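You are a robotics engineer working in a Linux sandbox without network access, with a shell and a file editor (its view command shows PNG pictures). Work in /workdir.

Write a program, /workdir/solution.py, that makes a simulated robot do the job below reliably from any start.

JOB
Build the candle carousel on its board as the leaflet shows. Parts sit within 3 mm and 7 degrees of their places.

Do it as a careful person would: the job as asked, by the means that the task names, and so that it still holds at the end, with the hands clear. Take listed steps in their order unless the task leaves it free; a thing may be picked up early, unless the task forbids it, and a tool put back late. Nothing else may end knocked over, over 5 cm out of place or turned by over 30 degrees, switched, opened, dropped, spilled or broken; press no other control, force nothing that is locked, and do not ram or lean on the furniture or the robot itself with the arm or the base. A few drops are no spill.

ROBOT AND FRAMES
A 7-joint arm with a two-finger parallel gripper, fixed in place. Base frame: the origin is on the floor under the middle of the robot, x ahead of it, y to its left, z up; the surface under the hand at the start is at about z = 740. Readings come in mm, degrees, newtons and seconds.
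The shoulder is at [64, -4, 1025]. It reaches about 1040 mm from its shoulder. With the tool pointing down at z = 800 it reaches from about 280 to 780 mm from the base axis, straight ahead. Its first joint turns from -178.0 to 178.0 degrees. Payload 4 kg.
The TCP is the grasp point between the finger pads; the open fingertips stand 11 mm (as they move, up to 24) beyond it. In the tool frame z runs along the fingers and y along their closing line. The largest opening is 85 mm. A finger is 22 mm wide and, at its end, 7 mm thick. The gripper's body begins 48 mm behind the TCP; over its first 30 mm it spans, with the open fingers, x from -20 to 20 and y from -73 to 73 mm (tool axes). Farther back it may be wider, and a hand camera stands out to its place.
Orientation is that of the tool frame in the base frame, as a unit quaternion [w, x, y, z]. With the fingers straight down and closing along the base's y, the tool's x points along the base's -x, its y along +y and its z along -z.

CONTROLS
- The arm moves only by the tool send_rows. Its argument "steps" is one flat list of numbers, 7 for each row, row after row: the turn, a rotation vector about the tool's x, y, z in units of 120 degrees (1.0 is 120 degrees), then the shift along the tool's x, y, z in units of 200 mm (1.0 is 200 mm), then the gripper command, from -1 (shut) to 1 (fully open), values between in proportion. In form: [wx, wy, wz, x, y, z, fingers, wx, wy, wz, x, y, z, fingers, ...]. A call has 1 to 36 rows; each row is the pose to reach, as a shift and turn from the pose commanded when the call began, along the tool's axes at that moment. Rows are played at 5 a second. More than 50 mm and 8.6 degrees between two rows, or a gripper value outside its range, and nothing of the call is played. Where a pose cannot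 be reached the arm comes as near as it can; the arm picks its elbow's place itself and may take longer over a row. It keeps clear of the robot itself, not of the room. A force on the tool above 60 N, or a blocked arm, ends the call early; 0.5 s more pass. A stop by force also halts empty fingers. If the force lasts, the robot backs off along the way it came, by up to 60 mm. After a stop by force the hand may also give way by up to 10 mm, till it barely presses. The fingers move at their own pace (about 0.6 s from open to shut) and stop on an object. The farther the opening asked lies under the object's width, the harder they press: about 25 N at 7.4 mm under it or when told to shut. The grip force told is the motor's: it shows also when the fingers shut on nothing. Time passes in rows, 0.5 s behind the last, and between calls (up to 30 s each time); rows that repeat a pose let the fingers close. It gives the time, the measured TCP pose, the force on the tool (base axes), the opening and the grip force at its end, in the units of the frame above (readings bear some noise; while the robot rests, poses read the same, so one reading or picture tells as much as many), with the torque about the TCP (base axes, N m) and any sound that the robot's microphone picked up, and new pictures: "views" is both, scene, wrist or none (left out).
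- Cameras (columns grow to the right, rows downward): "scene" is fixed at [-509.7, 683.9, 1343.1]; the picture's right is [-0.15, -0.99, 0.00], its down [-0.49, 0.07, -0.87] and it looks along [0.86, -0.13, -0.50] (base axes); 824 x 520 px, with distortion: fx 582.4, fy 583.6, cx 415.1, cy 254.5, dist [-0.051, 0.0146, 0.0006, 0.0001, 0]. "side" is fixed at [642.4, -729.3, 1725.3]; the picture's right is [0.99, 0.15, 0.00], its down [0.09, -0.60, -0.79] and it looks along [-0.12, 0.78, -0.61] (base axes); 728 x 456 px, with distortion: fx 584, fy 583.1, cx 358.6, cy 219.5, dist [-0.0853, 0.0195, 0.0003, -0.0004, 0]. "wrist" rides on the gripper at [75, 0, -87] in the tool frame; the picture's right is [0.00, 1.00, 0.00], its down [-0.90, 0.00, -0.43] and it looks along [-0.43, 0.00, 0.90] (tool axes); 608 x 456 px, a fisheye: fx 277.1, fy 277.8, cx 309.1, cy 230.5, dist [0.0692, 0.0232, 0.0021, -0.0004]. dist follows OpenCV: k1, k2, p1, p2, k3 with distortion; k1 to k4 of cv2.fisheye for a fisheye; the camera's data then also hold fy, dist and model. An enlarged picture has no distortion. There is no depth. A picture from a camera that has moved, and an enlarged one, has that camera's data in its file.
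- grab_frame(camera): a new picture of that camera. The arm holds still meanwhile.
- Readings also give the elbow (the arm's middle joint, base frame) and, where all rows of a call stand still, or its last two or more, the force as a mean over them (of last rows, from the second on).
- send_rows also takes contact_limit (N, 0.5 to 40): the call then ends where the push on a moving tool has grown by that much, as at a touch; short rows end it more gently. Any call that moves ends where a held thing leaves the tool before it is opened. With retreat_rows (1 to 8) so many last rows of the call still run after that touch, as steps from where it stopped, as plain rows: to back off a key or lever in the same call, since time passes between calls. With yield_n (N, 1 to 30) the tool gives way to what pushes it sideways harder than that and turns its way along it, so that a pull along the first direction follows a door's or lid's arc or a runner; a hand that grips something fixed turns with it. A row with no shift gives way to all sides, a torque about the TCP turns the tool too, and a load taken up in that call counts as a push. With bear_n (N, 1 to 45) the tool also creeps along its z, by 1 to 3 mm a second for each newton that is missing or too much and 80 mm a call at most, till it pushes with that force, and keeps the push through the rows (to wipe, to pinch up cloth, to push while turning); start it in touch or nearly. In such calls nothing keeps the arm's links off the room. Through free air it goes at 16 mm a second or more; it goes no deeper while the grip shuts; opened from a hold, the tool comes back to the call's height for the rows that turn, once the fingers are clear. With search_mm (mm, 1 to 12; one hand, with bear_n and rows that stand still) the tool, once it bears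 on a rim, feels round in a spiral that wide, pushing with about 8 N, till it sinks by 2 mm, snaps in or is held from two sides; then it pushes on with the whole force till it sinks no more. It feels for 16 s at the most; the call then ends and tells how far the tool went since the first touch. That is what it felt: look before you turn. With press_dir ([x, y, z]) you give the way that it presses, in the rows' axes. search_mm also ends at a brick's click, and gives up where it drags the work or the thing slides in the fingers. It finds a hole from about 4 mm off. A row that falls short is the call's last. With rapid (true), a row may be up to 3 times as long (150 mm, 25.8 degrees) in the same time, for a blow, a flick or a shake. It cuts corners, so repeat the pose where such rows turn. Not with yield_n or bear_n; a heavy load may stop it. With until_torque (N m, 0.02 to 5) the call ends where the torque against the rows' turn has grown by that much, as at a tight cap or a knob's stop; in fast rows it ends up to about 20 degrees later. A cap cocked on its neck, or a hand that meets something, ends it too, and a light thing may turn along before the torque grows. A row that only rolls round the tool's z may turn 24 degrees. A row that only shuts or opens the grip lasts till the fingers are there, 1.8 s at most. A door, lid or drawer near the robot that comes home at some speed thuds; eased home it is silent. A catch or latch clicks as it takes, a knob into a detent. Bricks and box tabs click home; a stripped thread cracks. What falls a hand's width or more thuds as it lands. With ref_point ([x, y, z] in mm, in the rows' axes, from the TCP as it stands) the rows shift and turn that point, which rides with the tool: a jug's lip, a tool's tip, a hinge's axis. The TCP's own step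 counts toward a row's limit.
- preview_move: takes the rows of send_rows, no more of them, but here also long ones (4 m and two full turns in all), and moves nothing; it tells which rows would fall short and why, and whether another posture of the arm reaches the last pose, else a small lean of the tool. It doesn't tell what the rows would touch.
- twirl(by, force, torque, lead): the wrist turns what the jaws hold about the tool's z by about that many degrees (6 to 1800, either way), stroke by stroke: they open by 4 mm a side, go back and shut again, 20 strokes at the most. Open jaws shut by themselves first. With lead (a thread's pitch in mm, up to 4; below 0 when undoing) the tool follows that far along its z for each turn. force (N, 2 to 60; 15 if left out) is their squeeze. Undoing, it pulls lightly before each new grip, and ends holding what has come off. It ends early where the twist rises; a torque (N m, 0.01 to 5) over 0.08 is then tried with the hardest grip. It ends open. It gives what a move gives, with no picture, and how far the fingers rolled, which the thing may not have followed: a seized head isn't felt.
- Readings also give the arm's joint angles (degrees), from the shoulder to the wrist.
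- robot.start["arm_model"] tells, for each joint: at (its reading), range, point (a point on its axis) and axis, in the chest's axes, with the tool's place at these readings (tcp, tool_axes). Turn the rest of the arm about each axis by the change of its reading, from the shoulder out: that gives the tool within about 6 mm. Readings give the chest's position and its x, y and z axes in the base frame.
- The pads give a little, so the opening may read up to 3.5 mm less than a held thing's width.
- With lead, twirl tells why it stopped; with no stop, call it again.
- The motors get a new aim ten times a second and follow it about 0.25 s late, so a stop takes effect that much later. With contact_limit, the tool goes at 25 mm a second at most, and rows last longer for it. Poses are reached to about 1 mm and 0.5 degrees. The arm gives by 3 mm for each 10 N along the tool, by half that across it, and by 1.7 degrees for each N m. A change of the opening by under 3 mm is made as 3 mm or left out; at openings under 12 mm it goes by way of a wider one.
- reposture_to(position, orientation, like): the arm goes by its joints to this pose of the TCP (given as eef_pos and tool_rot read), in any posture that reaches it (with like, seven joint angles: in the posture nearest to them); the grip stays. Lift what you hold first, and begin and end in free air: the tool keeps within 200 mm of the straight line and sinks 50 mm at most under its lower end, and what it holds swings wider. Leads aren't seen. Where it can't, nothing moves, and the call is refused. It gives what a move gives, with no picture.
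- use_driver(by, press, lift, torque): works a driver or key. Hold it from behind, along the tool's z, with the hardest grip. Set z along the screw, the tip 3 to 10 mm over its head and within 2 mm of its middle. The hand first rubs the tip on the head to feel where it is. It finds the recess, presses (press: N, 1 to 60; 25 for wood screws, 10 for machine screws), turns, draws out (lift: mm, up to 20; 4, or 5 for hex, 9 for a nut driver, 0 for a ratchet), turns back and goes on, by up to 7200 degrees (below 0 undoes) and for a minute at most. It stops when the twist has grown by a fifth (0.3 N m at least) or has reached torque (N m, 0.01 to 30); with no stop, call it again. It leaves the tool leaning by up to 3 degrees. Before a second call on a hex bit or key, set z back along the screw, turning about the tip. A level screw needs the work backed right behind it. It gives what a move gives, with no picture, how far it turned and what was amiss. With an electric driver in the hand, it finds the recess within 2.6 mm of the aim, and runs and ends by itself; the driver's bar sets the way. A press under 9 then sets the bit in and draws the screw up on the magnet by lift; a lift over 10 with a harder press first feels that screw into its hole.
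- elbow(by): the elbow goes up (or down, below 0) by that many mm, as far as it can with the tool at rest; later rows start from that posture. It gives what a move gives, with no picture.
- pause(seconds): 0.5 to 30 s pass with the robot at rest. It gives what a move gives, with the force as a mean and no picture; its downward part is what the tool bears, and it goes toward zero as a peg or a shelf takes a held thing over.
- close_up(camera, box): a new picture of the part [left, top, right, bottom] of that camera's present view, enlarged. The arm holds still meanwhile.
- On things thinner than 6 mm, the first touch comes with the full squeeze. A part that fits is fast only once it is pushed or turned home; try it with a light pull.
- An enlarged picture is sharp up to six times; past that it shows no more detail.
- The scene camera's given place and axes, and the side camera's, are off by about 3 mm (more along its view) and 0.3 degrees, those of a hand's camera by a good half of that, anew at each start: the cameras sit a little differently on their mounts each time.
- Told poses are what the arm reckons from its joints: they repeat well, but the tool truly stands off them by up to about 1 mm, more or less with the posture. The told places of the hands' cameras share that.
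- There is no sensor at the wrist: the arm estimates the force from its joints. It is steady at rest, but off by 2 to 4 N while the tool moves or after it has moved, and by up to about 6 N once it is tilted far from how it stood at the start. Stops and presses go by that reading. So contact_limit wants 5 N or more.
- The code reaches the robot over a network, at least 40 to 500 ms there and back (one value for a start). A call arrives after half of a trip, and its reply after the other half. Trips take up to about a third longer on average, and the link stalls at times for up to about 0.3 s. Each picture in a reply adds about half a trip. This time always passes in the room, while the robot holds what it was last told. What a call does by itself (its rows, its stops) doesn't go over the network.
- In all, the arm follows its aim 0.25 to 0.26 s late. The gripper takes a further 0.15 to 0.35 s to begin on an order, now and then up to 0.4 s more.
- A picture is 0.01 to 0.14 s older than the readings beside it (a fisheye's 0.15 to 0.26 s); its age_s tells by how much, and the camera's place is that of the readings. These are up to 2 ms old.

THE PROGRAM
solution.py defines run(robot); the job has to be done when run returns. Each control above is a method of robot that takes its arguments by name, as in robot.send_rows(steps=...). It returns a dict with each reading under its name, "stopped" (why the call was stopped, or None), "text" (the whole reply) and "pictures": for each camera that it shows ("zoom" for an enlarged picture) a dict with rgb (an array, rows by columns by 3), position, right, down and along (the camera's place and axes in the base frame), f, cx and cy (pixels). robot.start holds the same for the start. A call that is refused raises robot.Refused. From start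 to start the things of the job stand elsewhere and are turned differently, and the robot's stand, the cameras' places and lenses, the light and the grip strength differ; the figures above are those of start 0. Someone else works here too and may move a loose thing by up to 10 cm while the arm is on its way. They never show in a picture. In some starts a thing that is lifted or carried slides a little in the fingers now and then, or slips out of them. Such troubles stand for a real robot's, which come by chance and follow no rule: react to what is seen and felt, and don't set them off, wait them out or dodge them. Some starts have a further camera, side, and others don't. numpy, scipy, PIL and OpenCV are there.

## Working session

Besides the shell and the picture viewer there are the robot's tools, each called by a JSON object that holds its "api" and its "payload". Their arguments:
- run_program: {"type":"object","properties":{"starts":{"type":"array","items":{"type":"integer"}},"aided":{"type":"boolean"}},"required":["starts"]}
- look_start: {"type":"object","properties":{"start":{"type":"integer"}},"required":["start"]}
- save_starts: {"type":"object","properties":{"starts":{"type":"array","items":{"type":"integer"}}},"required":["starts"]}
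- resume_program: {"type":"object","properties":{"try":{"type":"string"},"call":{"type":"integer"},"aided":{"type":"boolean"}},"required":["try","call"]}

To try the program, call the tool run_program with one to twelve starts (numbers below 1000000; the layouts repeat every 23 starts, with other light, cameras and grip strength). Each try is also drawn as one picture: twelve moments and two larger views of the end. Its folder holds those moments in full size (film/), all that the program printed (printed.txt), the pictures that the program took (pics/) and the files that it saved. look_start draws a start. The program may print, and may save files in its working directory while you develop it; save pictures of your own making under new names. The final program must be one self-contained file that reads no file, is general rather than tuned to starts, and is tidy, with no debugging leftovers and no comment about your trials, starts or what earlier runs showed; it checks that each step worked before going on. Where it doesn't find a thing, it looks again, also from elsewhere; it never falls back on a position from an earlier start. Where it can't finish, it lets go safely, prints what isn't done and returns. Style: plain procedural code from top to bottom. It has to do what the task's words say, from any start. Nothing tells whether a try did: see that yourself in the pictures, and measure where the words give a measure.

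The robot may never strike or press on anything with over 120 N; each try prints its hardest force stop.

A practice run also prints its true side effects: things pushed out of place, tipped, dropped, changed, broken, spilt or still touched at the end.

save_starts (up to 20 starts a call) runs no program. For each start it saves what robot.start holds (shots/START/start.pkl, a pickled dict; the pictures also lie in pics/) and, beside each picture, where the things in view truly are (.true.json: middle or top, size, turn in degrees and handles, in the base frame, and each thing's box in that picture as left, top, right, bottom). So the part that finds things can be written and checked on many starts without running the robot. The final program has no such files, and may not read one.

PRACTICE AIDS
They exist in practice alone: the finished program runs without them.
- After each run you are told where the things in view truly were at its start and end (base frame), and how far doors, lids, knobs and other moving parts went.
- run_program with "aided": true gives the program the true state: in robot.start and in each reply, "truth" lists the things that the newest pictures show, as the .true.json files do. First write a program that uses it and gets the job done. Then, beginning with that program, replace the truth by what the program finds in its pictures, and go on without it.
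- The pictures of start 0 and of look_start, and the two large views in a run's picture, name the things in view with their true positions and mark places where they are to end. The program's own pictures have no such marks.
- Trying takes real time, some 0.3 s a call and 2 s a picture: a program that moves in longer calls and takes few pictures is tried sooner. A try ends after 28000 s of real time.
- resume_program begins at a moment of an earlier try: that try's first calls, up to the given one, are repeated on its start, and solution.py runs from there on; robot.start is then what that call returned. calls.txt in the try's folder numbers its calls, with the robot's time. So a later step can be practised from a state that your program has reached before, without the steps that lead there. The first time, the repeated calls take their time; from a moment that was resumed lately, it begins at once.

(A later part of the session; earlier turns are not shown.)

```bash
cd /workdir && cat src/h_act.py; cat dev/dbg.py dev/lg dev/state.py dev/show.py dev/ed.py build.py
```

```text
# ---------------------------------------------------------------- the seats

def list_seats():
    """The places of the parts in the leaflet's order, each relative to the part that carries it."""
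    seats = []

    def add(name, on, T):
        seats.append(dict(kind=S["kinds"][name], on=on, T=T, thing=None, goes=0))
        return seats[-1]
    for x, y in ((50, 50), (-50, 50), (-50, -50), (50, -50)):
        add("tealight", None, shift(x, y, -6))
    turntable = add("turntable", None, shift(0, 0, -10) @ turn("z", 30))
    for a in (0, 120, 240):
        add("tree", turntable, turn("z", a) @ shift(30.8, 0, 17))
    for x in (66, -66):
        add("post", None, shift(x, 0, -13))
    beam = add("beam", None, shift(0, 0, 115))
    hub = add("hub", add("spindle", beam, shift(0, 0, -98)), shift(0, 0, 148))
    for a in (0, 180, 60, 240, 120, 300):
        add("vane", hub, turn("z", a) @ shift(21, 0, 16))
    return seats


def drawn_at(seat):
    """The part's pose as the leaflet shows it."""
    return (drawn_at(seat["on"]) if seat["on"] else S["base"]["T"]) @ seat["T"]


def carrier(seat):
    return seat["on"]["thing"] if seat["on"] else S["base"]


def goal_of(seat):
    """The part's pose on its carrier as that really stands."""
    if carrier(seat) is None:
        return drawn_at(seat)
    T = carrier(seat)["T"] @ seat["T"]
    if seat["kind"]["name"] == "hub":
        T = alike(S["kinds"]["spindle"], T, drawn_at(seat))
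    return T


def alike(kind, T, wanted):
    """Of the poses that look the same as T, the one nearest to the wanted."""
    if not kind["count"]:
        return T @ turn("z", heading((inverse(T) @ wanted)[:3, 0]))
    return min(T @ likenesses(kind), key=lambda A: apart(A, wanted)[1])


def stand_at(thing, T):
    """Notes a new pose of a built-in part, and of all that it carries."""
    thing["T"] = T
    for seat in S["seats"]:
        if seat["thing"] and carrier(seat) is thing:
            stand_at(seat["thing"], alike(seat["kind"], goal_of(seat), seat["thing"]["T"]))


def measure_built(thing, views):
    """Fits a part that carries others, since it may have turned or shifted. Gives the share that fits."""
    kind, built = thing["kind"], [t for t in others(thing) if t["seat"] or t is S["held"]]
    riders = [s for s in S["seats"] if s["thing"] and carrier(s) is thing]
    give = np.array({"base": (1, 1, 0.5, 0.01, 0.01, 1), "spindle": (1, 1, 0.7, 0.6, 0.6, 0.1),
                     "beam": (1, 1, 0.7, 0.1, 0.1, 1)}.get(kind["name"], (1, 1, 0.7, 0.7, 0.7, 0.01)))
    if kind["count"] > 2 and riders:
        fixed = [t for t in built if all(t is not s["thing"] for s in riders)]
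        angles = np.arange(-180, 180, 3)
        shown = [sum(filled(s["kind"], thing["T"] @ turn("z", a) @ s["T"], views, fixed, 0.3) for s in riders) for a in angles]
        stand_at(thing, thing["T"] @ turn("z", angles[np.argmax(shown - np.abs(angles) / 3000)]))
    T, share = fit(kind, thing["T"], views, built, 3.0, give, 0.1, 260)
    if share < 0.5:
        T, share = fit(kind, thing["T"], views, built, 8.0, give * [3, 3, 1, 1, 1, 3], 0.1, 260)
    if kind["count"] > 2:
        T = turned_to_marks(kind, T, views, built, np.arange(-8.0, 9.0) if riders else None)
        T, share = fit(kind, T, views, built, 1.2, (*give[:5], 2), 0.1, 400)
    log("built", kind["name"], "share", share, "moved", T[:3, 3] - thing["T"][:3, 3], np.degrees(rotvec(T[:3, :3] @ thing["T"][:3, :3].T)), "yaw", heading((inverse(S["board"]) @ T)[:3, 0]), "at", on_board(T[:3, 3]), "tilt", angle(T[:3, 2], UP))  # DBG
    keep("built", views, built + [dict(kind=kind, T=T, score=share)])  # DBG
    if share > 0.4:
        stand_at(thing, T)
    return share


def seen_seated(seat, views):
    """Fits the part in its seat. Gives whether it sits right, and its pose."""
    kind, thing = seat["kind"], seat["thing"]
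    if kind["count"] > 2:
        measure_built(thing, views)
    T, share = fit(kind, thing["T"], views, others(thing), 4.0, (2, 2, 2, 4, 4, 4), 0.4)
    goal = goal_of(seat)
    off = np.linalg.norm(apply(T, kind["shape"]["middle"]) - apply(alike(kind, goal, T), kind["shape"]["middle"]))
    off = np.linalg.norm(T[:3, 3] - goal[:3, 3]) if kind["name"] == "vane" else off
    score = share * min(filled(kind, T, views, others(thing)) / 0.7, 1)
    log("seated", kind["name"], "score", score, "off", off, (inverse(goal) @ T)[:3, 3], "tilt", angle(T[:3, 2], goal[:3, 2]), "yaw", heading((inverse(drawn_at(seat)) @ T)[:3, 0]))  # DBG
    keep("seated", views, others(thing) + [dict(kind=kind, T=T, score=score)])  # DBG
    return score > 0.5 and off < 2.5 and angle(T[:3, 2], goal[:3, 2]) < 6, T


def check_seat(seat, views=()):
    """Looks at a part in its seat, from more sides while in doubt; frees the seat where it is not in."""
    thing, views = seat["thing"], list(views)
    points = cloud_of(thing)
    right, T = seen_seated(seat, views) if views else (False, thing["T"])
    while not right and len(views) < 3:
        travel(viewpoint(points, 160 + thing["kind"]["shape"]["radius"], [camera(v)[:3, 3] for v in views], thing, 40.0))
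        views.append(close_view(points, 16))
        right, T = seen_seated(seat, views)
    if not right:
        seat["thing"], thing["seat"], thing["T"], thing["score"] = None, None, T, 0.6
        for other in S["seats"]:
            if other["on"] is seat and other["thing"]:
                check_seat(other)
    return right


# ---------------------------------------------------------------- taking and setting down

def let_go(width):
    """Opens the fingers and draws them back."""
    thing = S["held"]
    if thing:
        thing["T"], S["held"] = S["tool"] @ S["grip"], None
    set_fingers(width, 3)
    move(S["aim"] @ shift(0, 0, -BACK), 10, rest=2)


def pick(thing, plan, views):
    """Takes the part as planned and lifts it clear."""
    kind, width = thing["kind"], plan["width"]
    held_at = inverse(thing["T"]) @ plan["tool"]
    log("plan", kind["name"], plan["cost"], plan["parts"], "spare", plan["spare"], "tilts", angle(plan["tool"][:3, 2], -UP), angle(plan["place"][:3, 2], -UP), "tcp in part", plan["G"][:3, 3])  # DBG
    S["width"] = width + plan["spare"]
    travel(plan["tool"] @ shift(0, 0, -BACK))
    view = close_view(cloud_of(thing), 14)
    painted = filled(kind, thing["T"], [view], others(thing))
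    T, share = fit(kind, thing["T"], views + [view], others(thing), 2.5)
    T, share = fit(kind, T, [view], others(thing), 1.5, (0.5, 0.5, 0.3, 0.3, 0.3, 0.5), 0.1)
    log("last look", kind["name"], "painted", painted, "share", share, "moved", gap(kind, thing["T"], T))  # DBG
    keep("last", [view], others(thing) + [dict(kind=kind, T=T, score=share)])  # DBG
    if share < 0.4 or (painted < 0.5 and share < 0.7):
        raise Trouble(f"the {kind['name']} has moved")
    thing["T"] = T
    start, there = S["aim"], T @ held_at
    move(aim_for(there @ shift(0, 0, 8 - BACK)), 8, rest=1)
    if not move(aim_for(there), 5, rest=1, contact_limit=10) and apart(S["tool"], there)[0] > 2.0:
        move(start, 8)
        raise Trouble(f"the hand met something at the {kind['name']}")
    set_fingers(width - kind.get("squeeze", width), 3)
    if hand_empty() or not -4.0 < S["reading"]["opening"] - width < 3.0:
        let_go(width + plan["spare"] + 4)
        raise Trouble(f"the fingers missed the {kind['name']}")
    S["held"], S["hold"], S["came from"] = thing, width, T
    S["grip"] = moved(inverse(plan["G"]), (inverse(S["tool"]) @ T @ held_at)[:3, 3] * [1, 0, 1])
    if not move(moved(S["aim"], 30 * UP), 6, rest=2):
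        raise Trouble(f"the {kind['name']} could not be lifted")
    measure_held()


def place_for(targets, rise):
    """The best of the targets for the part as it is held: the part's pose and the spare opening."""
    poses, extra = spread_out(S["held"]["kind"], targets)
    cloud = obstacles(others(S["held"]), *[T[:3, 3] for T, _ in targets])
    stand = best_stand(dict(G=inverse(S["grip"]), width=S["hold"]), poses, extra, cloud, rise, PLACE_TILT + 8)
    return stand and (poses[stand[1]], stand[2])


def tool_with(T, height=0.0):
    """The tool pose that puts the held part so high over the pose T."""
    return moved(T, height * UP) @ inverse(S["grip"])


def height_over(T):
    return (S["tool"] @ S["grip"])[2, 3] - T[2, 3]


def line_up(T, heights):
    """Goes down in steps, each of which trims the held part's place over the pose T."""
    for height in heights:
        move(aim_for(tool_with(T, height)), 4, rest=2)
        log("   lined up", (S["tool"] @ S["grip"])[:2, 3] - T[:2, 3])  # DBG


def lower(T, height, speed, limit):
    """Goes straight down till the held part stands that high over T or meets something."""
    free = move(moved(S["aim"], (height - height_over(T)) * UP), speed, rest=1, contact_limit=limit)
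    check_hold()
    return free


def lay_down(targets):
    """Lays the held part down at one of the targets."""
    place = place_for(targets, 30.0) if targets else None
    if not place:
        return False
    T, spare = place
    travel(tool_with(T, 25))
    measure_held()
    line_up(T, [20])
    if not (lower(T, 5, 4, 9.0) and lower(T, -0.5, 1.5, 6.0)) and height_over(T) > 4:
        S["blocked"].append(apply(T, S["held"]["kind"]["cloud"]))
        move(moved(S["aim"], 30 * UP), 8, rest=1)
        raise Trouble(f"something lies where the {S['held']['kind']['name']} was to be laid")
    log("laid", S["held"]["kind"]["name"], height_over(T))  # DBG
    let_go(S["hold"] + spare)
    return True


def hover_over(seat):
    """Brings the held part over its seat and measures both. Gives the part's goal and the spare opening."""
    kind = seat["kind"]
    height = kind["sink"] + {"tree": 36.0, "vane": 24.0}.get(kind["name"], 15.0)
    for _ in range(3):
        place = place_for([(goal_of(seat), 0.0)], height)
        if not place:
            raise Trouble(f"no room to set the {kind['name']} in as it is held")
        planned, spare = place
        hover = tool_with(planned, height)
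        aside = moved(hover, -42 * unit((hover[:3, :3] @ S["eye"][:3, 3]) * [1, 1, 0]))
        travel(aside if kind["name"] == "hub" else hover)
        check_hold()
        S["held"]["T"] = S["tool"] @ S["grip"]
        if measure_built(carrier(seat), [close_view(cloud_of(carrier(seat)), 16)]) < 0.4:
            S["unsure"] = True
        goal = alike(kind, goal_of(seat), planned)
        if gap(kind, goal, planned) < 8:
            break
    if kind["name"] == "hub":
        move(hover, 12, rest=2)
    if not measure_held():
        raise Trouble(f"the {kind['name']} sits badly in the fingers")
    return alike(kind, goal, S["tool"] @ S["grip"]), spare


def press_in(seat, goal, aside, limit):
    """Lowers the held part into its seat, so far aside of it (along and across the hand). True when it is home."""
    sink, across = seat["kind"]["sink"], unit(S["tool"][:3, 1] * [1, 1, 0])
    goal = moved(goal, aside[0] * np.cross(across, UP) + aside[1] * across)
    line_up(goal, [sink + 9, sink + 3])
    if sink < 50 or (lower(goal, sink - 8, 1.5, limit) and lower(goal, 30, 5, limit)):
        lower(goal, -4, 1.5, limit)
    log("insert", seat["kind"]["name"], aside, "height", height_over(goal), "force", S["reading"]["wrist_force"], "side", ((S["tool"] @ S["grip"])[:2, 3] - goal[:2, 3]))  # DBG
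    if height_over(goal) < 2.0:
        return True
    move(moved(S["aim"], (sink + 15 - height_over(goal)) * UP), 5, rest=2)
    return False


def insert(seat):
    """Sets the held part into its seat, lets go of it and checks it."""
    thing, kind = S["held"], seat["kind"]
    for aside, limit in (((0, 0), 10), ((0, 0), 16), ((1.8, 0), 12), ((-1.8, 0), 12), ((0, 1.8), 12), ((0, -1.8), 12)):
        goal, spare = hover_over(seat)
        if press_in(seat, goal, aside, limit):
            break
    else:
        raise Trouble(f"the {kind['name']} does not go into its seat")
    let_go(S["hold"] + spare)
    thing["seat"], seat["thing"] = seat, thing
    thing["T"] = alike(kind, goal_of(seat), drawn_at(seat))
    if not check_seat(seat, [close_view(cloud_of(thing), 16)]):
        raise Trouble(f"the {kind['name']} does not sit right")


def seat_for(thing):
    seats = [s for s in S["seats"] if s["kind"] is thing["kind"]]
    return next((s for s in seats if not s["thing"]), seats[0])


def shift_part(thing, views):
    """Lays a part down elsewhere, where it is out of the way and can be taken for its seat."""
    for targets in ways_on(thing, seat_for(thing)) if can_take(thing, others(thing)) else []:
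        plan = plan_move(thing, targets, others(thing))
        if plan:
            pick(thing, plan, views)
            if not lay_down(targets):
                raise Trouble(f"no room to lay the {thing['kind']['name']} down")
            return True
    return False


def work_on(seat):
    """One step toward filling a seat: finding a part, clearing the way, turning the part or setting it in."""
    kind = seat["kind"]
    if not loose(kind):
        if kind["name"] in S["last"]:
            search_near(kind, S["last"].pop(kind["name"]))
        else:
            S["surveys"] += 1
            survey((-90 - 45 * (S["surveys"] % 2), 150 + 50 * (S["surveys"] % 2)))
        return
    thing = max(loose(kind), key=lambda t: (not in_the_way(kind, t["T"], t), t["score"] > 0.7,
                                            kind["name"] == "tree" and t["T"][2, 2] < 0.7, t["score"]))
    cover = in_the_way(kind, thing["T"], thing) + in_the_way(kind, goal_of(seat), thing)
    if cover and shift_part(cover[0], inspect(cover[0])):
        return
    views = inspect(thing)
    plan = plan_move(thing, [(goal_of(seat), 0.0)], others(thing), kind["sink"] + 15.0)
    if plan:
        pick(thing, plan, views)
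        insert(seat)
    elif not shift_part(thing, views):
        near = sorted((cKDTree(cloud_of(t)).query(middle_of(thing))[0], k, t) for k, t in enumerate(loose()) if t is not thing)
        near = [t for distance, _, t in near if distance < 170]
        near = [t for t in near if can_take(thing, others(thing, t))] or near * can_take(thing, others(thing, *near))
        if not any(shift_part(t, inspect(t)) for t in near):
            thing["score"] = 0.5
            raise Trouble(f"no grip on the {kind['name']}")


def recover():
    """After trouble: notes a lost part, or lays down the one that is still held."""
    thing = S["held"]
    if hand_empty():
        S["held"], S["things"], S["unsure"] = None, others(thing), True
        S["last"][thing["kind"]["name"]] = S["tool"][:3, 3]
        set_fingers(40)
        return
    thing["T"] = S["tool"] @ S["grip"]
    as_held = [pose(thing["T"][:3, :3])]
    if not (lay_down(free_places(thing) + [(S["came from"], 2.0)]) or lay_down(free_places(thing, as_held))):
        raise Trouble(f"no place to lay the {thing['kind']['name']} down")


def give_up_hold():
    """Lowers what is held till it rests on something, and lets go."""
    move(moved(S["aim"], (TABLE_TOP + S["board"][2, 3] - S["tool"][2, 3]) * UP), 4, contact_limit=6)
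    let_go(S["hold"] + 8)
    S["unsure"] = True


def review():
    """Looks at all that is built from three sides and frees the seats whose parts are not in."""
    S["unsure"] = False
    built = [seat for seat in S["seats"] if seat["thing"]]
    points, views = np.vstack([cloud_of(S["base"])] + [cloud_of(seat["thing"]) for seat in built]), []
    for _ in range(3 * bool(built)):
        travel(viewpoint(points, 200 + 0.7 * np.ptp(points[:, 2]), [camera(v)[:3, 3] for v in views], lean=45.0))
        views.append(close_view(points))
    if views:
        measure_built(S["base"], views)
    for seat in built:
        if seat["thing"] and not seen_seated(seat, views)[0]:
            check_seat(seat)


def build():
    """Fills the seats in their order. Stops at a seat that takes too many goes."""
    failures = 0
    for _ in range(200):
        seat = next((s for s in S["seats"] if not s["thing"]), None)
        try:
            if S["held"]:
                recover() if failures < 3 or hand_empty() else give_up_hold()
            elif S["unsure"] or seat is None:
                review()
                if all(s["thing"] for s in S["seats"]):
                    return
            elif seat["goes"] >= 14:
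                return
            else:
                seat["goes"] += 1
                log("=== seat", seat["kind"]["name"], "go", seat["goes"], "t", S["reading"]["time"], "cpu", time.process_time())  # DBG
                work_on(seat)
        except Trouble as trouble:
            print(f"At {S['reading']['time']:.0f} s: {trouble}.")
            log("TROUBLE", trouble)  # DBG
            S["troubles"] = S.get("troubles", 0) + 1  # DBG
            if S["troubles"] >= MOST_TROUBLES: return  # DBG
        failures = failures + 1 if S["held"] else 0


def prepare(robot):
    S.clear()
    S.update(robot=robot, mount=np.eye(4), grey=np.float32([180] * 3), width=85.0, held=None, table=740.0,
             offset=np.zeros(3), room=np.zeros((0, 3)), last={}, blocked=[], surveys=0, unsure=False)
    take_reading(robot.start)
    S["aim"], S["lens"] = S["tool"], wide_view(robot.start)
    S["eye"] = inverse(S["tool"]) @ S["lens"]["told"]
    corners = np.array([(x * BOARD[0], y * BOARD[1], BOARD_TOP) for x, y in ((1, 1), (-1, 1), (-1, -1), (1, -1))])
    S["rim"] = np.vstack([line_points(a, b, 4.0) for a, b in zip(corners, np.roll(corners, 1, axis=0))])
    learn_arm()
    describe_kit()
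    S["seats"] = list_seats()


def run(robot):
    prepare(robot)
    try:
        find_base()
        survey()
        build()
    except Trouble as trouble:
        print(f"Stopped: {trouble}.")
    missing = [seat["kind"]["name"] for seat in S["seats"] if not seat["thing"]]
    print("Not done: " + ", ".join(missing) if missing else "The carousel is built.")
import time, pickle, os  # DBG
QUIET = ('time','eef_pos','tool_rot','wrist_force','mean force','moment','opening','grasp_force','joint angles','elbow','chest position','chest axes',"joints allow a turn about the tool's z of")  # DBG
np.set_printoptions(suppress=True, precision=2, linewidth=250)  # DBG
LOG = []  # DBG
def log(*a):  # DBG
    if not LOG: LOG.append(open('log.txt', 'w'))  # DBG
    print(*[round(float(x), 2) if isinstance(x, (float, np.floating)) else tuple(round(float(y), 2) for y in x) if isinstance(x, tuple) else x for x in a], file=LOG[0], flush=True)  # DBG
KEPT = [0]  # DBG
def keep(tag, views, things):  # DBG
    os.makedirs('keep', exist_ok=True); KEPT[0] += 1  # DBG
    vs = [dict({k: v[k] for k in ('told','tool','opening','f','centre','size','bend')}, jpg=cv2.imencode('.jpg', v['levels'][0], [1, 96, cv2.IMWRITE_JPEG_SAMPLING_FACTOR, cv2.IMWRITE_JPEG_SAMPLING_FACTOR_444])[1]) for v in views]  # DBG
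    ts = [dict(name=t['kind']['name'], T=t['T'], score=t.get('score', 1), seated=t.get('seat') is not None) for t in things]  # DBG
    pickle.dump(dict(tag=tag, views=vs, things=ts, mount=S['mount'], grey=S['grey'], base=S.get('board'), room=S['room'][::3], grip=S.get('grip'), arm=S['arm'], eye=S['eye'], aim=S['aim']), open(f'keep/{KEPT[0]:03d}_{tag}.pkl', 'wb'))  # DBG
    log('   kept', KEPT[0], tag)  # DBG
MOST_TROUBLES = 5  # DBG
#!/bin/bash
# lg RUN [pattern]: filtered log with kept indices joined on
awk '/^   kept/{printf " #%s", $2; next} /^reading|aim error|^   try|^travel|^found|lined up/{next} {printf "\n%s", $0}' /workdir/runs/$1/log.txt | sed 's/  */ /g; s/\[ /[/g' | cut -c1-190
exec(open('/workdir/dev/show.py').read().split("if __name__")[0])
for f in ('e_arm','f_plan','g_look','h_act'): exec(compile(open(f'/workdir/src/{f}.py').read(),f,'exec'))
exec(open('/workdir/dev/why.py').read())
def keep(*a): pass
def restore(run,i):
    D=load(run,i)
    corners = np.array([(x * BOARD[0], y * BOARD[1], BOARD_TOP) for x, y in ((1, 1), (-1, 1), (-1, -1), (1, -1))])
    S.update(board=D['base'],room=D['room'],arm=D['arm'],eye=D['eye'],aim=D['aim'],tool=D['aim'],grip=D['grip'],held=None,things=D['things'],width=40.,reading=dict(opening=40.),last={},blocked=[],
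      rim=np.vstack([line_points(a, b, 4.0) for a, b in zip(corners, np.roll(corners, 1, axis=0))]))
    S['base']=next((t for t in D['things'] if t['name']=='base'),None); S['seats']=list_seats()
    return D
# usage: show.py run idx... -> v/s.png
import sys,glob
exec(open('/workdir/dev/lib.py').read())
np.set_printoptions(suppress=True,precision=2,linewidth=250)
def kit():
    import os
    describe_kit(); return S['kinds']
K=kit()
def load(run,i):
    D=pickle.load(open(glob.glob(f'/workdir/runs/{run}/keep/{int(i):03d}_*')[0],'rb'))
    S['mount'],S['grey']=D['mount'],D['grey']
    vs=[]
    for v in D['views']:
        v=dict(v,levels=[cv2.imdecode(v['jpg'],1)],maps={})
        for _ in range(3): v['levels'].append(cv2.pyrDown(v['levels'][-1]))
        vs.append(v)
    D['views']=vs; D['things']=[dict(t,kind=K[t['name']],seat=None) for t in D['things']]
    return D
if __name__=='__main__' and sys.argv[0].endswith('show.py'):
    ims=[]; run=sys.argv[1]; f=1; cols=3
    for a in sys.argv[2:]:
        if a.startswith('f='): f=float(a[2:]); continue
        if a.startswith('c='): cols=int(a[2:]); continue
        if '_start' in a: run=a; continue
        raw=a.endswith('r'); D=load(run,a.rstrip('r'))
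        for v in D['views']:
            im=draw(v,[] if raw else [t for t in D['things'] if t['name']!='racks'])
            cv2.putText(im,f"{run[4:]} {a} {D['tag']}",(4,14),0,.5,(0,255,255),1,cv2.LINE_AA); ims.append(im)
    sheet(ims,'/workdir/v/s.png',min(cols,len(ims)),f)
def sub(p,a,b,n=1):
    p='/workdir/src/'+p+'.py' if '/' not in p else p
    s=open(p).read(); assert s.count(a)>=1,(p,a); assert n==0 or s.count(a)==n,('count',s.count(a),a); open(p,'w').write(s.replace(a,b))
def redo(p,name,text):
    import re
    p='/workdir/src/'+p+'.py'; s=open(p).read()
    m=re.search(r'^def '+name+r'\(.*?(?=^\S|\Z)',s,re.S|re.M); m=re.search(r'^def '+name+r'\(.*?(?=\n\n\n|\n\Z)',s,re.S|re.M); assert m,name
    open(p,'w').write(s[:m.start()]+text.strip('\n')+s[m.end():])
import glob,sys
src=''.join(open(f).read() for f in sorted(glob.glob('/workdir/src/*.py')))
if 'final' in sys.argv: src=''.join(l for l in src.splitlines(True) if not l.rstrip().endswith('# DBG'))
else: src+='\n\n'+open('/workdir/dev/dbg.py').read()
open(sys.argv[2] if len(sys.argv)>2 else '/workdir/solution.py','w').write(src); compile(src,'s','exec'); print(len(src.splitlines()),'lines')
```

```bash
cd /workdir && dev/lg 011_start5 | awk '/seat hub go 1/{p=1} p' | cut -c1-170 | head -120; tail -5 runs/011_start5/printed.txt
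```

```text
=== seat hub go 1 t 598.0 cpu 85.81
inspect hub [-226.97 -25.96 8.53] tilt 0.21 score 0.95 0.96 moved 1.12 #80
plan hub 0.53 (0.35, 0.0, 0.18) spare 10.0 tilts 0.21 0.01 tcp in part [-0. -0. 45.]
last look hub painted 0.99 share 0.93 moved 0.17 #81
held hub score 0.92 (0.0,) tip moved [0.11 0.15 -0.01] [0.33 0.11 -0.29] #82
built spindle share 0.96 moved [-0.17 0.06 0.41] [0.07 -0.14 -0. ] yaw 0.0 at [-0.04 -0.05 16.91] tilt 0.17 #83
held hub score 0.9 (0.0,) tip moved [0.1 0.05 -0.18] [0.01 0.07 -0.12] #84
insert hub (0.0, 0.0) height 2.05 force [-0.2, 0.9, 0.4] side [0.55 0.23]
built spindle share 0.96 moved [-0.13 0.15 0.33] [-0.03 -0.05 -0. ] yaw 0.0 at [-0.19 -0.18 17.24] tilt 0.2 #85
held hub score 0.92 (0.0,) tip moved [0. 0.11 -0.11] [-0.19 -0.07 -0.04] #86
insert hub (0.0, 0.0) height 1.54 force [0.1, 1.7, 10.1] side [1.28 -0.79]
built hub share 0.91 moved [0.99 -0.62 0.84] [0.07 0.04 -0.12] yaw -0.12 at [0.5 0.32 166.08] tilt 0.19 #87
seated hub score 0.93 off 2.14 [0.69 1.36 1.54] tilt 0.18 yaw -0.15 #88
=== seat vane go 1 t 659.1 cpu 88.91
inspect vane [-308.96 83.02 -1.64] tilt 2.22 score 0.97 0.97 moved 1.8 #89
plan vane 0.85 (0.48, 0.17, 0.2) spare 10.0 tilts 2.22 0.19 tcp in part [8. 0. 30.65]
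last look vane painted 0.99 share 0.96 moved 0.28 #90
held vane score 0.94 (0.0,) tip moved [0.05 0.15 -0.2 ] [0.25 0.21 0.02] #91
built hub share 0.85 moved [-0.28 -0.19 0.83] [-0.18 0.04 0.03] yaw -0.09 at [0.69 0.04 166.91] tilt 0.14 #92
held vane score 0.95 (0.0,) tip moved [0. -0.04 -0.15] [0.46 -0.09 0. ] #93
insert vane (0.0, 0.0) height -1.01 force [-0.3, 1.3, 6.3] side [1.71 -0.23]
seated vane score 0.94 off 0.65 [-0.41 -0.01 -0.5 ] tilt 1.12 yaw 0.43 #94
=== seat vane go 1 t 702.8 cpu 92.07
inspect vane [-124.96 83.01 -1.93] tilt 2.0 score 0.98 0.98 moved 2.35 #95
plan vane 1.21 (0.59, 0.36, 0.27) spare 10.0 tilts 16.26 15.07 tcp in part [14.55 0. 30.45]
last look vane painted 0.99 share 0.97 moved 0.36 #96
held vane score 0.96 (0.0,) tip moved [0.06 0.22 -0.17] [0.01 0.6 0.39] #97
built hub share 0.96 moved [0.07 1.43 0.09] [0.38 -0.17 -11.21] yaw 0.7 at [-0.73 0.11 167. ] tilt 0.41 #98
held vane score 0.93 (0.0,) tip moved [0.2 -0.04 0.16] [-0.12 0.21 0.04] #99
insert vane (0.0, 0.0) height -1.88 force [-0.8, 1.8, 6.2] side [0.61 0.2 ]
seated vane score 0.95 off 1.13 [0.12 -1.11 -0.13] tilt 1.45 yaw 0.7 #100
=== seat vane go 1 t 748.3 cpu 95.19
inspect vane [-354.91 83.09 -1.79] tilt 2.01 score 0.93 0.95 moved 1.84 #101
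plan vane 1.14 (0.7, 0.18, 0.26) spare 10.0 tilts 2.01 0.41 tcp in part [13. 0. 30.65]
last look vane painted 0.99 share 0.97 moved 0.34 #102
held vane score 0.94 (0.0,) tip moved [0.16 0.33 -0.1 ] [-0.26 0.49 0.14] #103
built hub share 0.92 moved [1.61 -0.85 -0.31] [-0.19 0.08 -2.76] yaw 0.94 at [0.11 1.72 166.68] tilt 0.25 #104
held vane score 0.96 (0.0,) tip moved [-0. 0.01 -0.04] [-0.19 0.07 -0.02] #105
insert vane (0.0, 0.0) height -1.39 force [-0.3, 1.0, 5.1] side [0.27 0.46]
seated vane score 0.95 off 1.19 [-0.42 -0.08 -1.12] tilt 0.63 yaw 0.56 #106
=== seat vane go 1 t 792.1 cpu 97.86
inspect vane [-170.9 83.07 -1.83] tilt 2.52 score 0.98 0.97 moved 2.19 #107
plan vane 1.51 (0.77, 0.19, 0.54) spare 10.0 tilts 16.46 15.18 tcp in part [19.77 0. 30.6 ]
last look vane painted 0.99 share 0.97 moved 0.11 #108
held vane score 0.97 (0.0,) tip moved [0.41 0.35 0.14] [-0.87 1.64 1.49] #109
built hub share 0.69 moved [-1.01 0.68 0.09] [-0.01 0.42 5.04] yaw 5.98 at [-0.57 0.71 166.77] tilt 0.19 #110
built hub share 0.95 moved [-0.44 -0.08 0.11] [-0.03 0.42 0.92] yaw 0.91 at [-0.49 0.27 166.89] tilt 0.61 #111
built hub share 0.94 moved [0.03 -0.01 0.11] [-0.09 0.27 -0.57] yaw 0.33 at [-0.48 0.3 167. ] tilt 0.88 #112
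held vane score 0.93 (0.0,) tip moved [0.14 -0.13 -0.08] [-0. 0.18 0.14] #113
insert vane (0.0, 0.0) height -1.68 force [-0.6, -0.4, 3.3] side [0.24 -0.2 ]
seated vane score 0.93 off 0.56 [0.18 -0.5 -0.19] tilt 1.36 yaw -0.19 #114
=== seat vane go 1 t 840.4 cpu 104.72
inspect vane [-217.08 83.89 -2.43] tilt 3.08 score 0.89 0.9 moved 2.76 #115
plan vane 1.21 (0.7, 0.22, 0.29) spare 10.0 tilts 3.08 0.88 tcp in part [13. 0. 30.65]
last look vane painted 0.99 share 0.94 moved 1.01 #116
held vane score 0.96 (0.0,) tip moved [-0.21 0.28 -0.03] [-1.32 0.02 0.18] #117
built hub share 0.7 moved [1.81 0.49 0.05] [-0.01 -0.63 6.39] yaw -56.28 at [-0.97 2.11 167.04] tilt 0.27 #118
built hub share 0.89 moved [-0.11 -0.39 0.21] [0.13 0.06 7.97] yaw 2.7 at [-0.59 2. 167.26] tilt 0.29 #119
built hub share 0.86 moved [0.19 0.55 -0.1 ] [-0.15 -0.07 3.94] yaw 0.64 at [-1.14 2.18 167.16] tilt 0.29 #120
held vane score 0.95 (0.0,) tip moved [-0.06 0.05 -0.07] [-0.34 0.06 -0.04] #121
insert vane (0.0, 0.0) height -1.41 force [-2.0, 1.1, 5.6] side [1.59 0.33]
seated vane score 0.94 off 3.0 [1.9 -0.66 -2.23] tilt 1.72 yaw 0.62 #122
seated vane score 0.92 off 2.73 [1.81 -1.24 -1.62] tilt 2.98 yaw 0.83 #123
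seated vane score 0.86 off 3.04 [2.11 -1.18 -1.85] tilt 3.48 yaw 0.96 #124
TROUBLE the vane does not sit right
=== seat vane go 2 t 905.6 cpu 112.56
inspect vane [-263.02 83.13 -1.71] tilt 2.06 score 0.96 0.98 moved 2.0 #125
TROUBLE no grip on the vane
=== seat vane go 3 t 912.6 cpu 161.36
inspect vane [-36.98 64.46 179.8 ] tilt 3.89 score 0.93 0.93 moved 0.44 #126
plan vane 1.33 (0.67, 0.35, 0.32) spare 10.0 tilts 18.7 15.28 tcp in part [19.38 0. 29.15]
last look vane painted 1.0 share 0.97 moved 0.37 #127
held vane score 0.92 (0.0,) tip moved [-0.12 0.07 -0.09] [0.35 -0.63 1.13] #128
built hub share 0.78 moved [0.54 0.45 0.24] [0.15 -0.14 -7.96] yaw -10.32 at [-1.59 2.72 167.4 ] tilt 0.09 #129
built hub share 0.84 moved [-0.02 -0.28 -0.21] [0.17 0.01 -8.48] yaw -9.8 at [-1.31 2.7 167.19] tilt 0.17 #130
held vane score 0.95 (0.0,) tip moved [0.25 0.13 0.07] [-0.56 0.07 -0.27] #131
insert vane (0.0, 0.0) height 12.0 force [-1.6, 0.7, 3.8] side [0.81 -0.41]
built hub share 0.84 moved [-0.08 0.09 -0.2 ] [0.27 0.07 -7.82] yaw -11.62 at [-1.4 2.62 166.99] tilt 0.44 #132
held vane score 0.94 (0.0,) tip moved [-0.03 0.14 -0.39] [-0.5 -0.87 -0.3 ] #133
insert vane (0.0, 0.0) height 11.07 force [0.5, 1.6, 0.7] side [1.59 0.46]
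built hub share 0.83 moved [-0.15 0.03 -0.14] [0.04 0.11 -8.11] yaw -10.73 at [-1.43 2.47 166.85] tilt 0.51 #134
held vane score 0.87 (0.0,) tip moved [-0.56 0.02 -1.24] [0.84 -2.42 -0.32] #135
insert vane (1.8, 0.0) height 11.77 force [-2.0, -0.2, 0.7] side [0.52 0.31]
built hub share 0.83 moved [0.1 -0.08 -0.05] [0.01 0.07 -8.26] yaw -10.0 at [-1.34 2.57 166.8 ] tilt 0.54 #136
held vane score 0.89 (0.0,) tip moved [-0.41 -0.03 -0.8 ] [0.41 -1.8 -0.1 ] #137
insert vane (-1.8, 0.0) height 11.22 force [-1.5, 1.3, -0.4] side [1.06 -0.75]
built hub share 0.63 moved [5.42 0.08 -0.19] [0.02 0.08 -8.19] yaw -15.19 at [-1.43 7.99 166.6 ] tilt 0.58 #138
built hub share 0.82 moved [0.13 -0.1 0.04] [-0.14 0.16 -6.83] yaw -7.02 at [-1.33 8.12 166.65] tilt 0.52 #139
built hub share 0.83 moved [-0.16 0.13 -0.11] [-0.05 0.3 -9.23] yaw -10.25 at [-1.46 7.96 166.54] tilt 0.67 #140
held vane score 0.88 (0.0,) tip moved [-0.3 0.03 -0.62] [0.13 -1.52 -0.05] #141
insert vane (0.0, 1.8) height 11.91 force [0.6, -0.5, 1.3] side [0.83 0.49]
built hub share 0.75 moved [1.25 -0.21 -0.33] [-0.02 0.12 -7.66] yaw -11.91 at [-1.25 9.21 166.21] tilt 0.74 #142
held vane score 0.86 (0.0,) tip moved [0.02 0.04 -0.01] [-0.37 -0.35 0.01] #143
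insert vane (0.0, -1.8) height 11.73 force [-0.8, 0.7, 1.4] side [1.84 0.88]
TROUBLE the vane does not go into its seat
held vane score 0.81 (0.0,) tip moved [0.09 -0.16 -0.07] [-0.18 -0.34 0.11] #144
laid vane -0.16
=== seat vane go 4 t 1065.7 cpu 181.83
inspect vane [-329.43 -66.54 -5.02] tilt 71.13 score 0.03 0.09 moved 21.1 #145 #146
TROUBLE the vane is not where it was seen
=== seat vane go 5 t 1072.0 cpu 183.49
inspect vane [-315.3 -50.54 -6.92] tilt 167.84 score 0.95 0.96 moved 0.54 #147
inspect vane [-262.95 83.13 -1.9 ] tilt 2.44 score 0.97 0.94 moved 0.41 #148
plan vane 2.96 (0.48, 0.19, 2.29) spare 10.0 tilts 2.44 31.4 tcp in part [8. 0. 30.65]
last look vane painted 0.99 share 0.97 moved 0.35 #149
held vane score 0.95 (0.0,) tip moved [0.01 0.21 -0.2 ] [0.19 0.07 0.03] #150
held vane score 0.94 (0.0,) tip moved [0.05 -0.03 0.32] [0.03 0.24 -0.03] #151
laid vane -0.74
=== seat vane go 6 t 1160.6 cpu 241.58
inspect vane [-199.45 -91.6 -6.16] tilt 88.43 score 0.95 0.96 moved 37.66 #152
inspect vane [-315.5 -50.7 -7.04] tilt 168.28 score 0.95 0.96 moved 0.39 #153
TROUBLE no grip on the vane
At 913 s: no grip on the vane.
At 1049 s: the vane does not go into its seat.
At 1072 s: the vane is not where it was seen.
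At 1207 s: no grip on the vane.
Not done: vane, vane
```

View /workdir/runs/011_start5/film.png

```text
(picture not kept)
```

```bash
cd /workdir && python dev/show.py 011_start5 98 110 118 122 129 129r c=3 f=0.85
```

```text
(no output)
```

View /workdir/v/s.png

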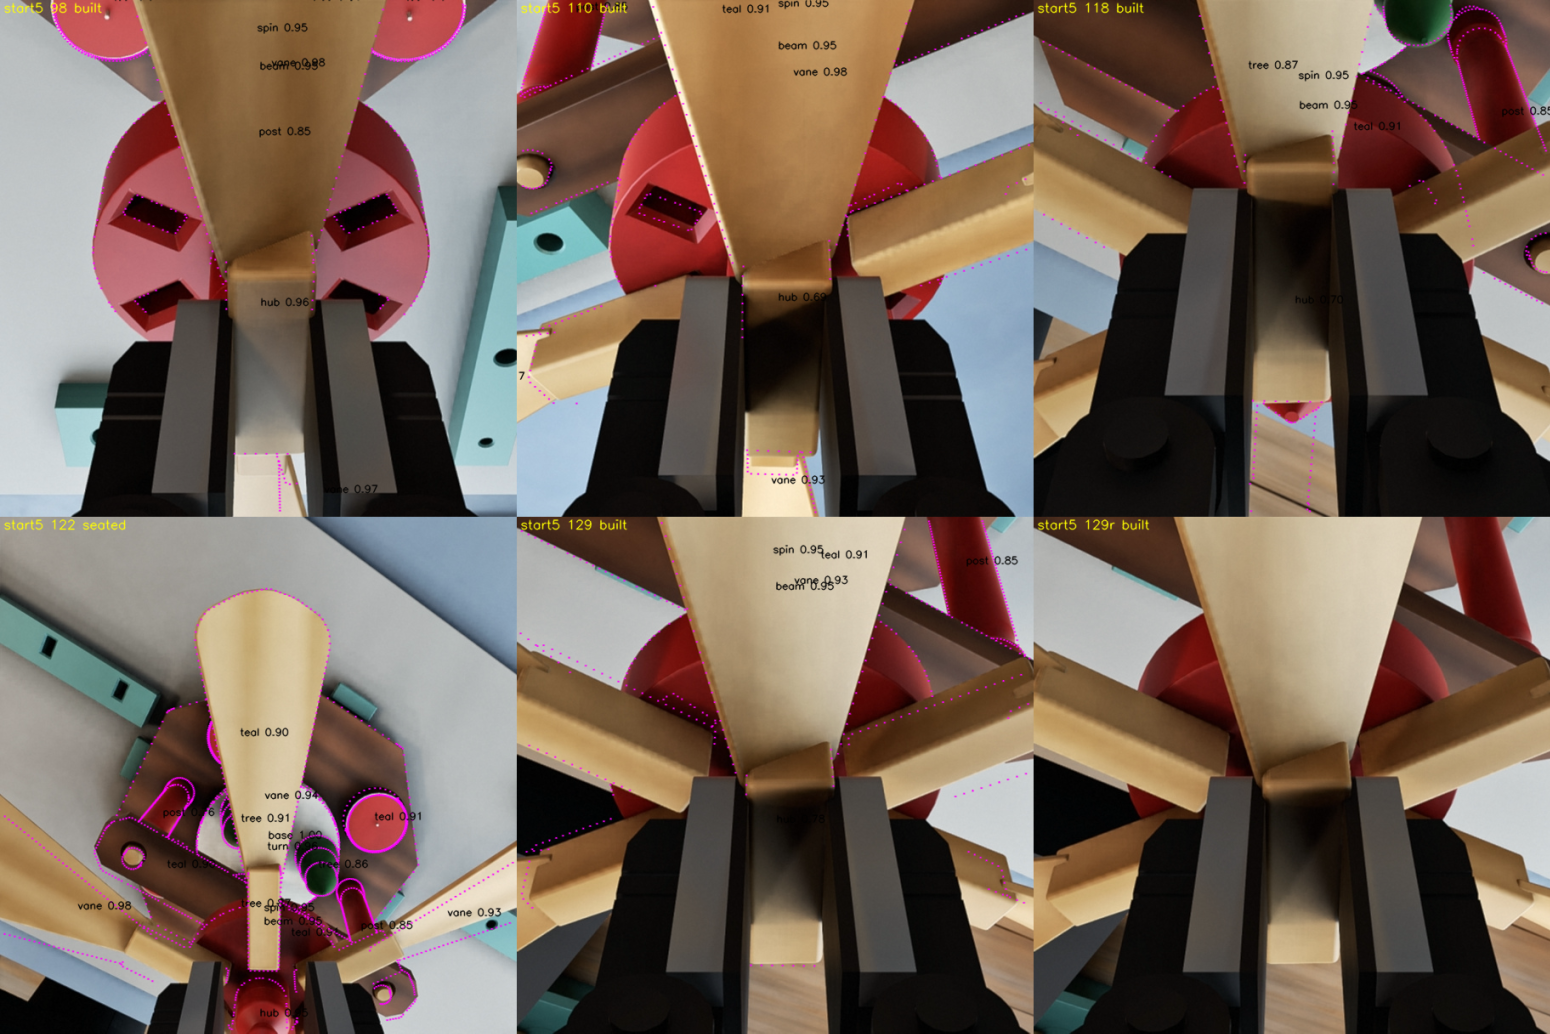

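```bash
cd /workdir && for s in 11 7; do echo "##### $s"; dev/lg 011_start$s | awk '/seat hub go 1/{p=1} p' | grep -v "^last look\|^held" | cut -c1-150 | tail -42; done
```

```text
##### 11
insert vane (0.0, 0.0) height -2.38 force [-3.8, 0.5, 6.5] side [0.33 -0.04]
seated vane score 0.94 off 0.99 [0.28 -0.09 -0.94] tilt 0.69 yaw 0.39 #105
=== seat vane go 1 t 856.2 cpu 113.63
inspect vane [-262.47 83.87 -1.33] tilt 1.67 score 0.97 0.99 moved 1.4 #106
plan vane 1.12 (0.7, 0.14, 0.28) spare 10.0 tilts 1.67 0.29 tcp in part [13. 0. 30.65]
built hub share 0.78 moved [0.49 0.52 0.2 ] [-0.04 -0.07 4.65] yaw -7.01 at [-0.99 1.42 167.4 ] tilt 0.37 #109
built hub share 0.68 moved [0.34 -0.13 0.1 ] [0.02 0.08 -7.81] yaw -26.81 at [-0.66 1.57 167.5 ] tilt 0.29 #110
built hub share 0.87 moved [0.04 -0.57 0.11] [-0.11 -0.05 3.23] yaw 0.42 at [-0.23 1.19 167.61] tilt 0.4 #111
insert vane (0.0, 0.0) height -1.96 force [-1.0, 0.0, 4.3] side [0.47 0.46]
seated vane score 0.94 off 1.61 [-0.07 0.26 -1.59] tilt 1.11 yaw 0.45 #113
=== seat vane go 1 t 902.8 cpu 118.0
inspect vane [-356.98 122.63 -8.59] tilt 80.32 score 0.92 0.91 moved 2.11 #114
plan vane 8.18 (1.59, 0.33, 6.26) spare 10.0 tilts 22.41 49.53 tcp in part [16.68 -26.12 6. ]
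laid vane 0.97
=== seat vane go 2 t 955.1 cpu 131.89
inspect vane [-216.33 83.66 -1.34] tilt 1.73 score 0.97 0.98 moved 1.2 #118
plan vane 1.29 (0.7, 0.09, 0.5) spare 10.0 tilts 1.73 0.4 tcp in part [13. 0. 30.65]
built hub share 0.76 moved [-0.99 -0.1 0.03] [0.09 0.12 -4.21] yaw -21.79 at [-0.86 0.43 167.64] tilt 0.26 #121
built hub share 0.74 moved [-0.1 0.53 -0.1 ] [-0.1 -0.17 7.41] yaw 3.62 at [-1.3 0.74 167.54] tilt 0.45 #122
built hub share 0.94 moved [-0.05 -0.67 0.01] [0.12 0.14 -0.03] yaw 0.59 at [-0.87 0.23 167.55] tilt 0.26 #123
insert vane (0.0, 0.0) height -1.78 force [-4.2, -0.4, 4.2] side [0.19 0. ]
seated vane score 0.96 off 1.54 [-0.27 -0.93 -1.19] tilt 0.73 yaw 0.54 #125
=== seat vane go 1 t 1008.4 cpu 137.9
inspect vane [-124.47 83.48 -1.38] tilt 2.34 score 0.98 0.98 moved 1.3 #126
plan vane 7.02 (0.59, 4.29, 2.13) spare 10.0 tilts 19.23 34.49 tcp in part [14.55 0. 30.45]
TROUBLE no clear way for the hand
=== seat vane go 2 t 1018.1 cpu 166.71
inspect vane [-124.36 83.43 -1.71] tilt 2.35 score 0.98 0.98 moved 0.37 #127
plan vane 7.14 (0.59, 4.42, 2.13) spare 10.0 tilts 19.24 34.49 tcp in part [14.55 0. 30.45]
TROUBLE no clear way for the hand
=== seat vane go 3 t 1053.5 cpu 196.15
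inspect vane [-124.46 83.34 -1.4 ] tilt 2.4 score 0.98 0.98 moved 0.4 #128
plan vane 7.07 (0.59, 4.35, 2.13) spare 10.0 tilts 19.29 34.49 tcp in part [14.55 0. 30.45]
TROUBLE no clear way for the hand
=== seat vane go 4 t 1089.5 cpu 226.87
inspect vane [-124.46 83.29 -1.59] tilt 2.46 score 0.98 0.98 moved 0.25 #129
plan vane 7.15 (0.59, 4.42, 2.13) spare 10.0 tilts 19.33 34.49 tcp in part [14.55 0. 30.45]
TROUBLE no clear way for the hand
=== seat vane go 5 t 1126.5 cpu 256.16
inspect vane [-124.29 83.45 -1.84] tilt 2.4 score 0.98 0.98 moved 0.44 #130
plan vane 7.21 (0.59, 4.48, 2.13) spare 10.0 tilts 19.23 34.49 tcp in part [14.55 0. 30.45]
TROUBLE no clear way for the hand
##### 7
=== seat vane go 1 t 728.2 cpu 103.42
inspect vane [-170.61 82.91 -1.25] tilt 2.07 score 0.97 0.98 moved 0.87 #93
plan vane 0.76 (0.48, 0.08, 0.2) spare 10.0 tilts 2.07 0.27 tcp in part [8. 0. 30.65]
built hub share 0.89 moved [0.23 -0.6 0.57] [-0.19 -0.15 0.04] yaw 0.2 at [1.18 -0.45 167.47] tilt 0.03 #96
insert vane (0.0, 0.0) height -1.62 force [-0.3, -4.0, 5.2] side [0.35 0.31]
seated vane score 0.94 off 1.68 [-1.19 0.18 -1.18] tilt 0.58 yaw 0.32 #98
=== seat vane go 1 t 772.0 cpu 106.66
inspect vane [-308.81 82.46 -1.32] tilt 2.17 score 0.96 0.97 moved 0.85 #99
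plan vane 0.83 (0.48, 0.12, 0.23) spare 10.0 tilts 2.17 0.03 tcp in part [8. 0. 30.65]
built hub share 0.9 moved [-0.89 1.43 -0.18] [-0.14 0.22 0.1 ] yaw 0.3 at [-0.46 -0.07 167.29] tilt 0.25 #102
insert vane (0.0, 0.0) height -2.57 force [-0.1, -1.2, 3.6] side [-0.29 0.86]
seated vane score 0.94 off 1.62 [-1.04 0.48 -1.15] tilt 0.54 yaw 0.39 #104
=== seat vane go 1 t 812.2 cpu 109.31
inspect vane [-354.64 82.68 -1.32] tilt 2.46 score 0.94 0.97 moved 0.72 #105
plan vane 1.06 (0.7, 0.1, 0.26) spare 10.0 tilts 2.46 0.25 tcp in part [13. 0. 30.65]
built hub share 0.77 moved [0.64 -0.84 0.26] [0.35 -0.03 0.07] yaw -11.63 at [0.59 -0.21 167.55] tilt 0.31 #108
built hub share 0.77 moved [0.05 -0.13 0.14] [0.07 0.04 4.01] yaw -4.62 at [0.71 -0.27 167.69] tilt 0.39 #109
built hub share 0.8 moved [0.05 0.06 0.02] [-0.01 0.11 4.58] yaw -6.04 at [0.7 -0.2 167.71] tilt 0.47 #110
insert vane (0.0, 0.0) height -1.87 force [-0.2, -2.7, 4.1] side [0.51 0.07]
seated vane score 0.97 off 2.36 [0.35 1.2 -2. ] tilt 0.95 yaw -6.21 #112
=== seat vane go 1 t 866.9 cpu 113.77
inspect vane [-216.65 82.56 -1.32] tilt 2.0 score 0.97 0.98 moved 1.1 #113
plan vane 1.32 (0.7, 0.09, 0.53) spare 10.0 tilts 2.0 0.47 tcp in part [13. 0. 30.65]
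built hub share 0.84 moved [-0.64 1.12 -0.15] [-0.47 -0.04 7.85] yaw -1.2 at [-0.54 0.15 167.56] tilt 0.45 #116
built hub share 0.91 moved [0. 0.1 0.17] [0.03 -0.1 7.33] yaw 0.13 at [-0.61 0.22 167.73] tilt 0.36 #117
insert vane (0.0, 0.0) height 8.78 force [0.7, -2.3, -0.4] side [0.5 0.33]
built hub share 0.9 moved [1.47 1.65 0.62] [-0.54 0.11 -0.09] yaw -2.96 at [-0.74 2.43 168.35] tilt 0.88 #119
built hub share 0.91 moved [0.27 -0.04 -0.14] [-0.03 -0.02 7.64] yaw 7.68 at [-0.52 2.59 168.21] tilt 0.91 #120
built hub share 0.88 moved [0. -0.01 0.03] [0.22 0.14 6.71] yaw 2.39 at [-0.51 2.59 168.24] tilt 0.73 #121
insert vane (0.0, 0.0) height -2.47 force [-1.2, -1.3, 6.0] side [0.13 0.75]
seated vane score 0.95 off 3.26 [2.26 -0.12 -2.34] tilt 0.74 yaw 0.66 #123
seated vane score 0.94 off 3.36 [2.52 -0.58 -2.14] tilt 3.67 yaw 0.97 #124
seated vane score 0.96 off 3.38 [2.54 -0.53 -2.17] tilt 3.58 yaw 0.92 #125
TROUBLE the vane does not sit right
=== seat vane go 2 t 952.5 cpu 123.55
inspect vane [-262.8 82.62 -1.4 ] tilt 2.31 score 0.97 0.97 moved 0.77 #126
inspect vane [-124.82 82.76 -1.84] tilt 2.29 score 0.97 0.98 moved 0.86 #127
TROUBLE no grip on the vane
=== seat vane go 3 t 1000.2 cpu 202.23
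inspect vane [-124.74 82.75 -1.89] tilt 2.45 score 0.97 0.98 moved 0.22 #128
inspect vane [-262.87 82.64 -1.36] tilt 2.26 score 0.97 0.98 moved 0.12 #129
TROUBLE no grip on the vane
```

View /workdir/runs/011_start11/film.png

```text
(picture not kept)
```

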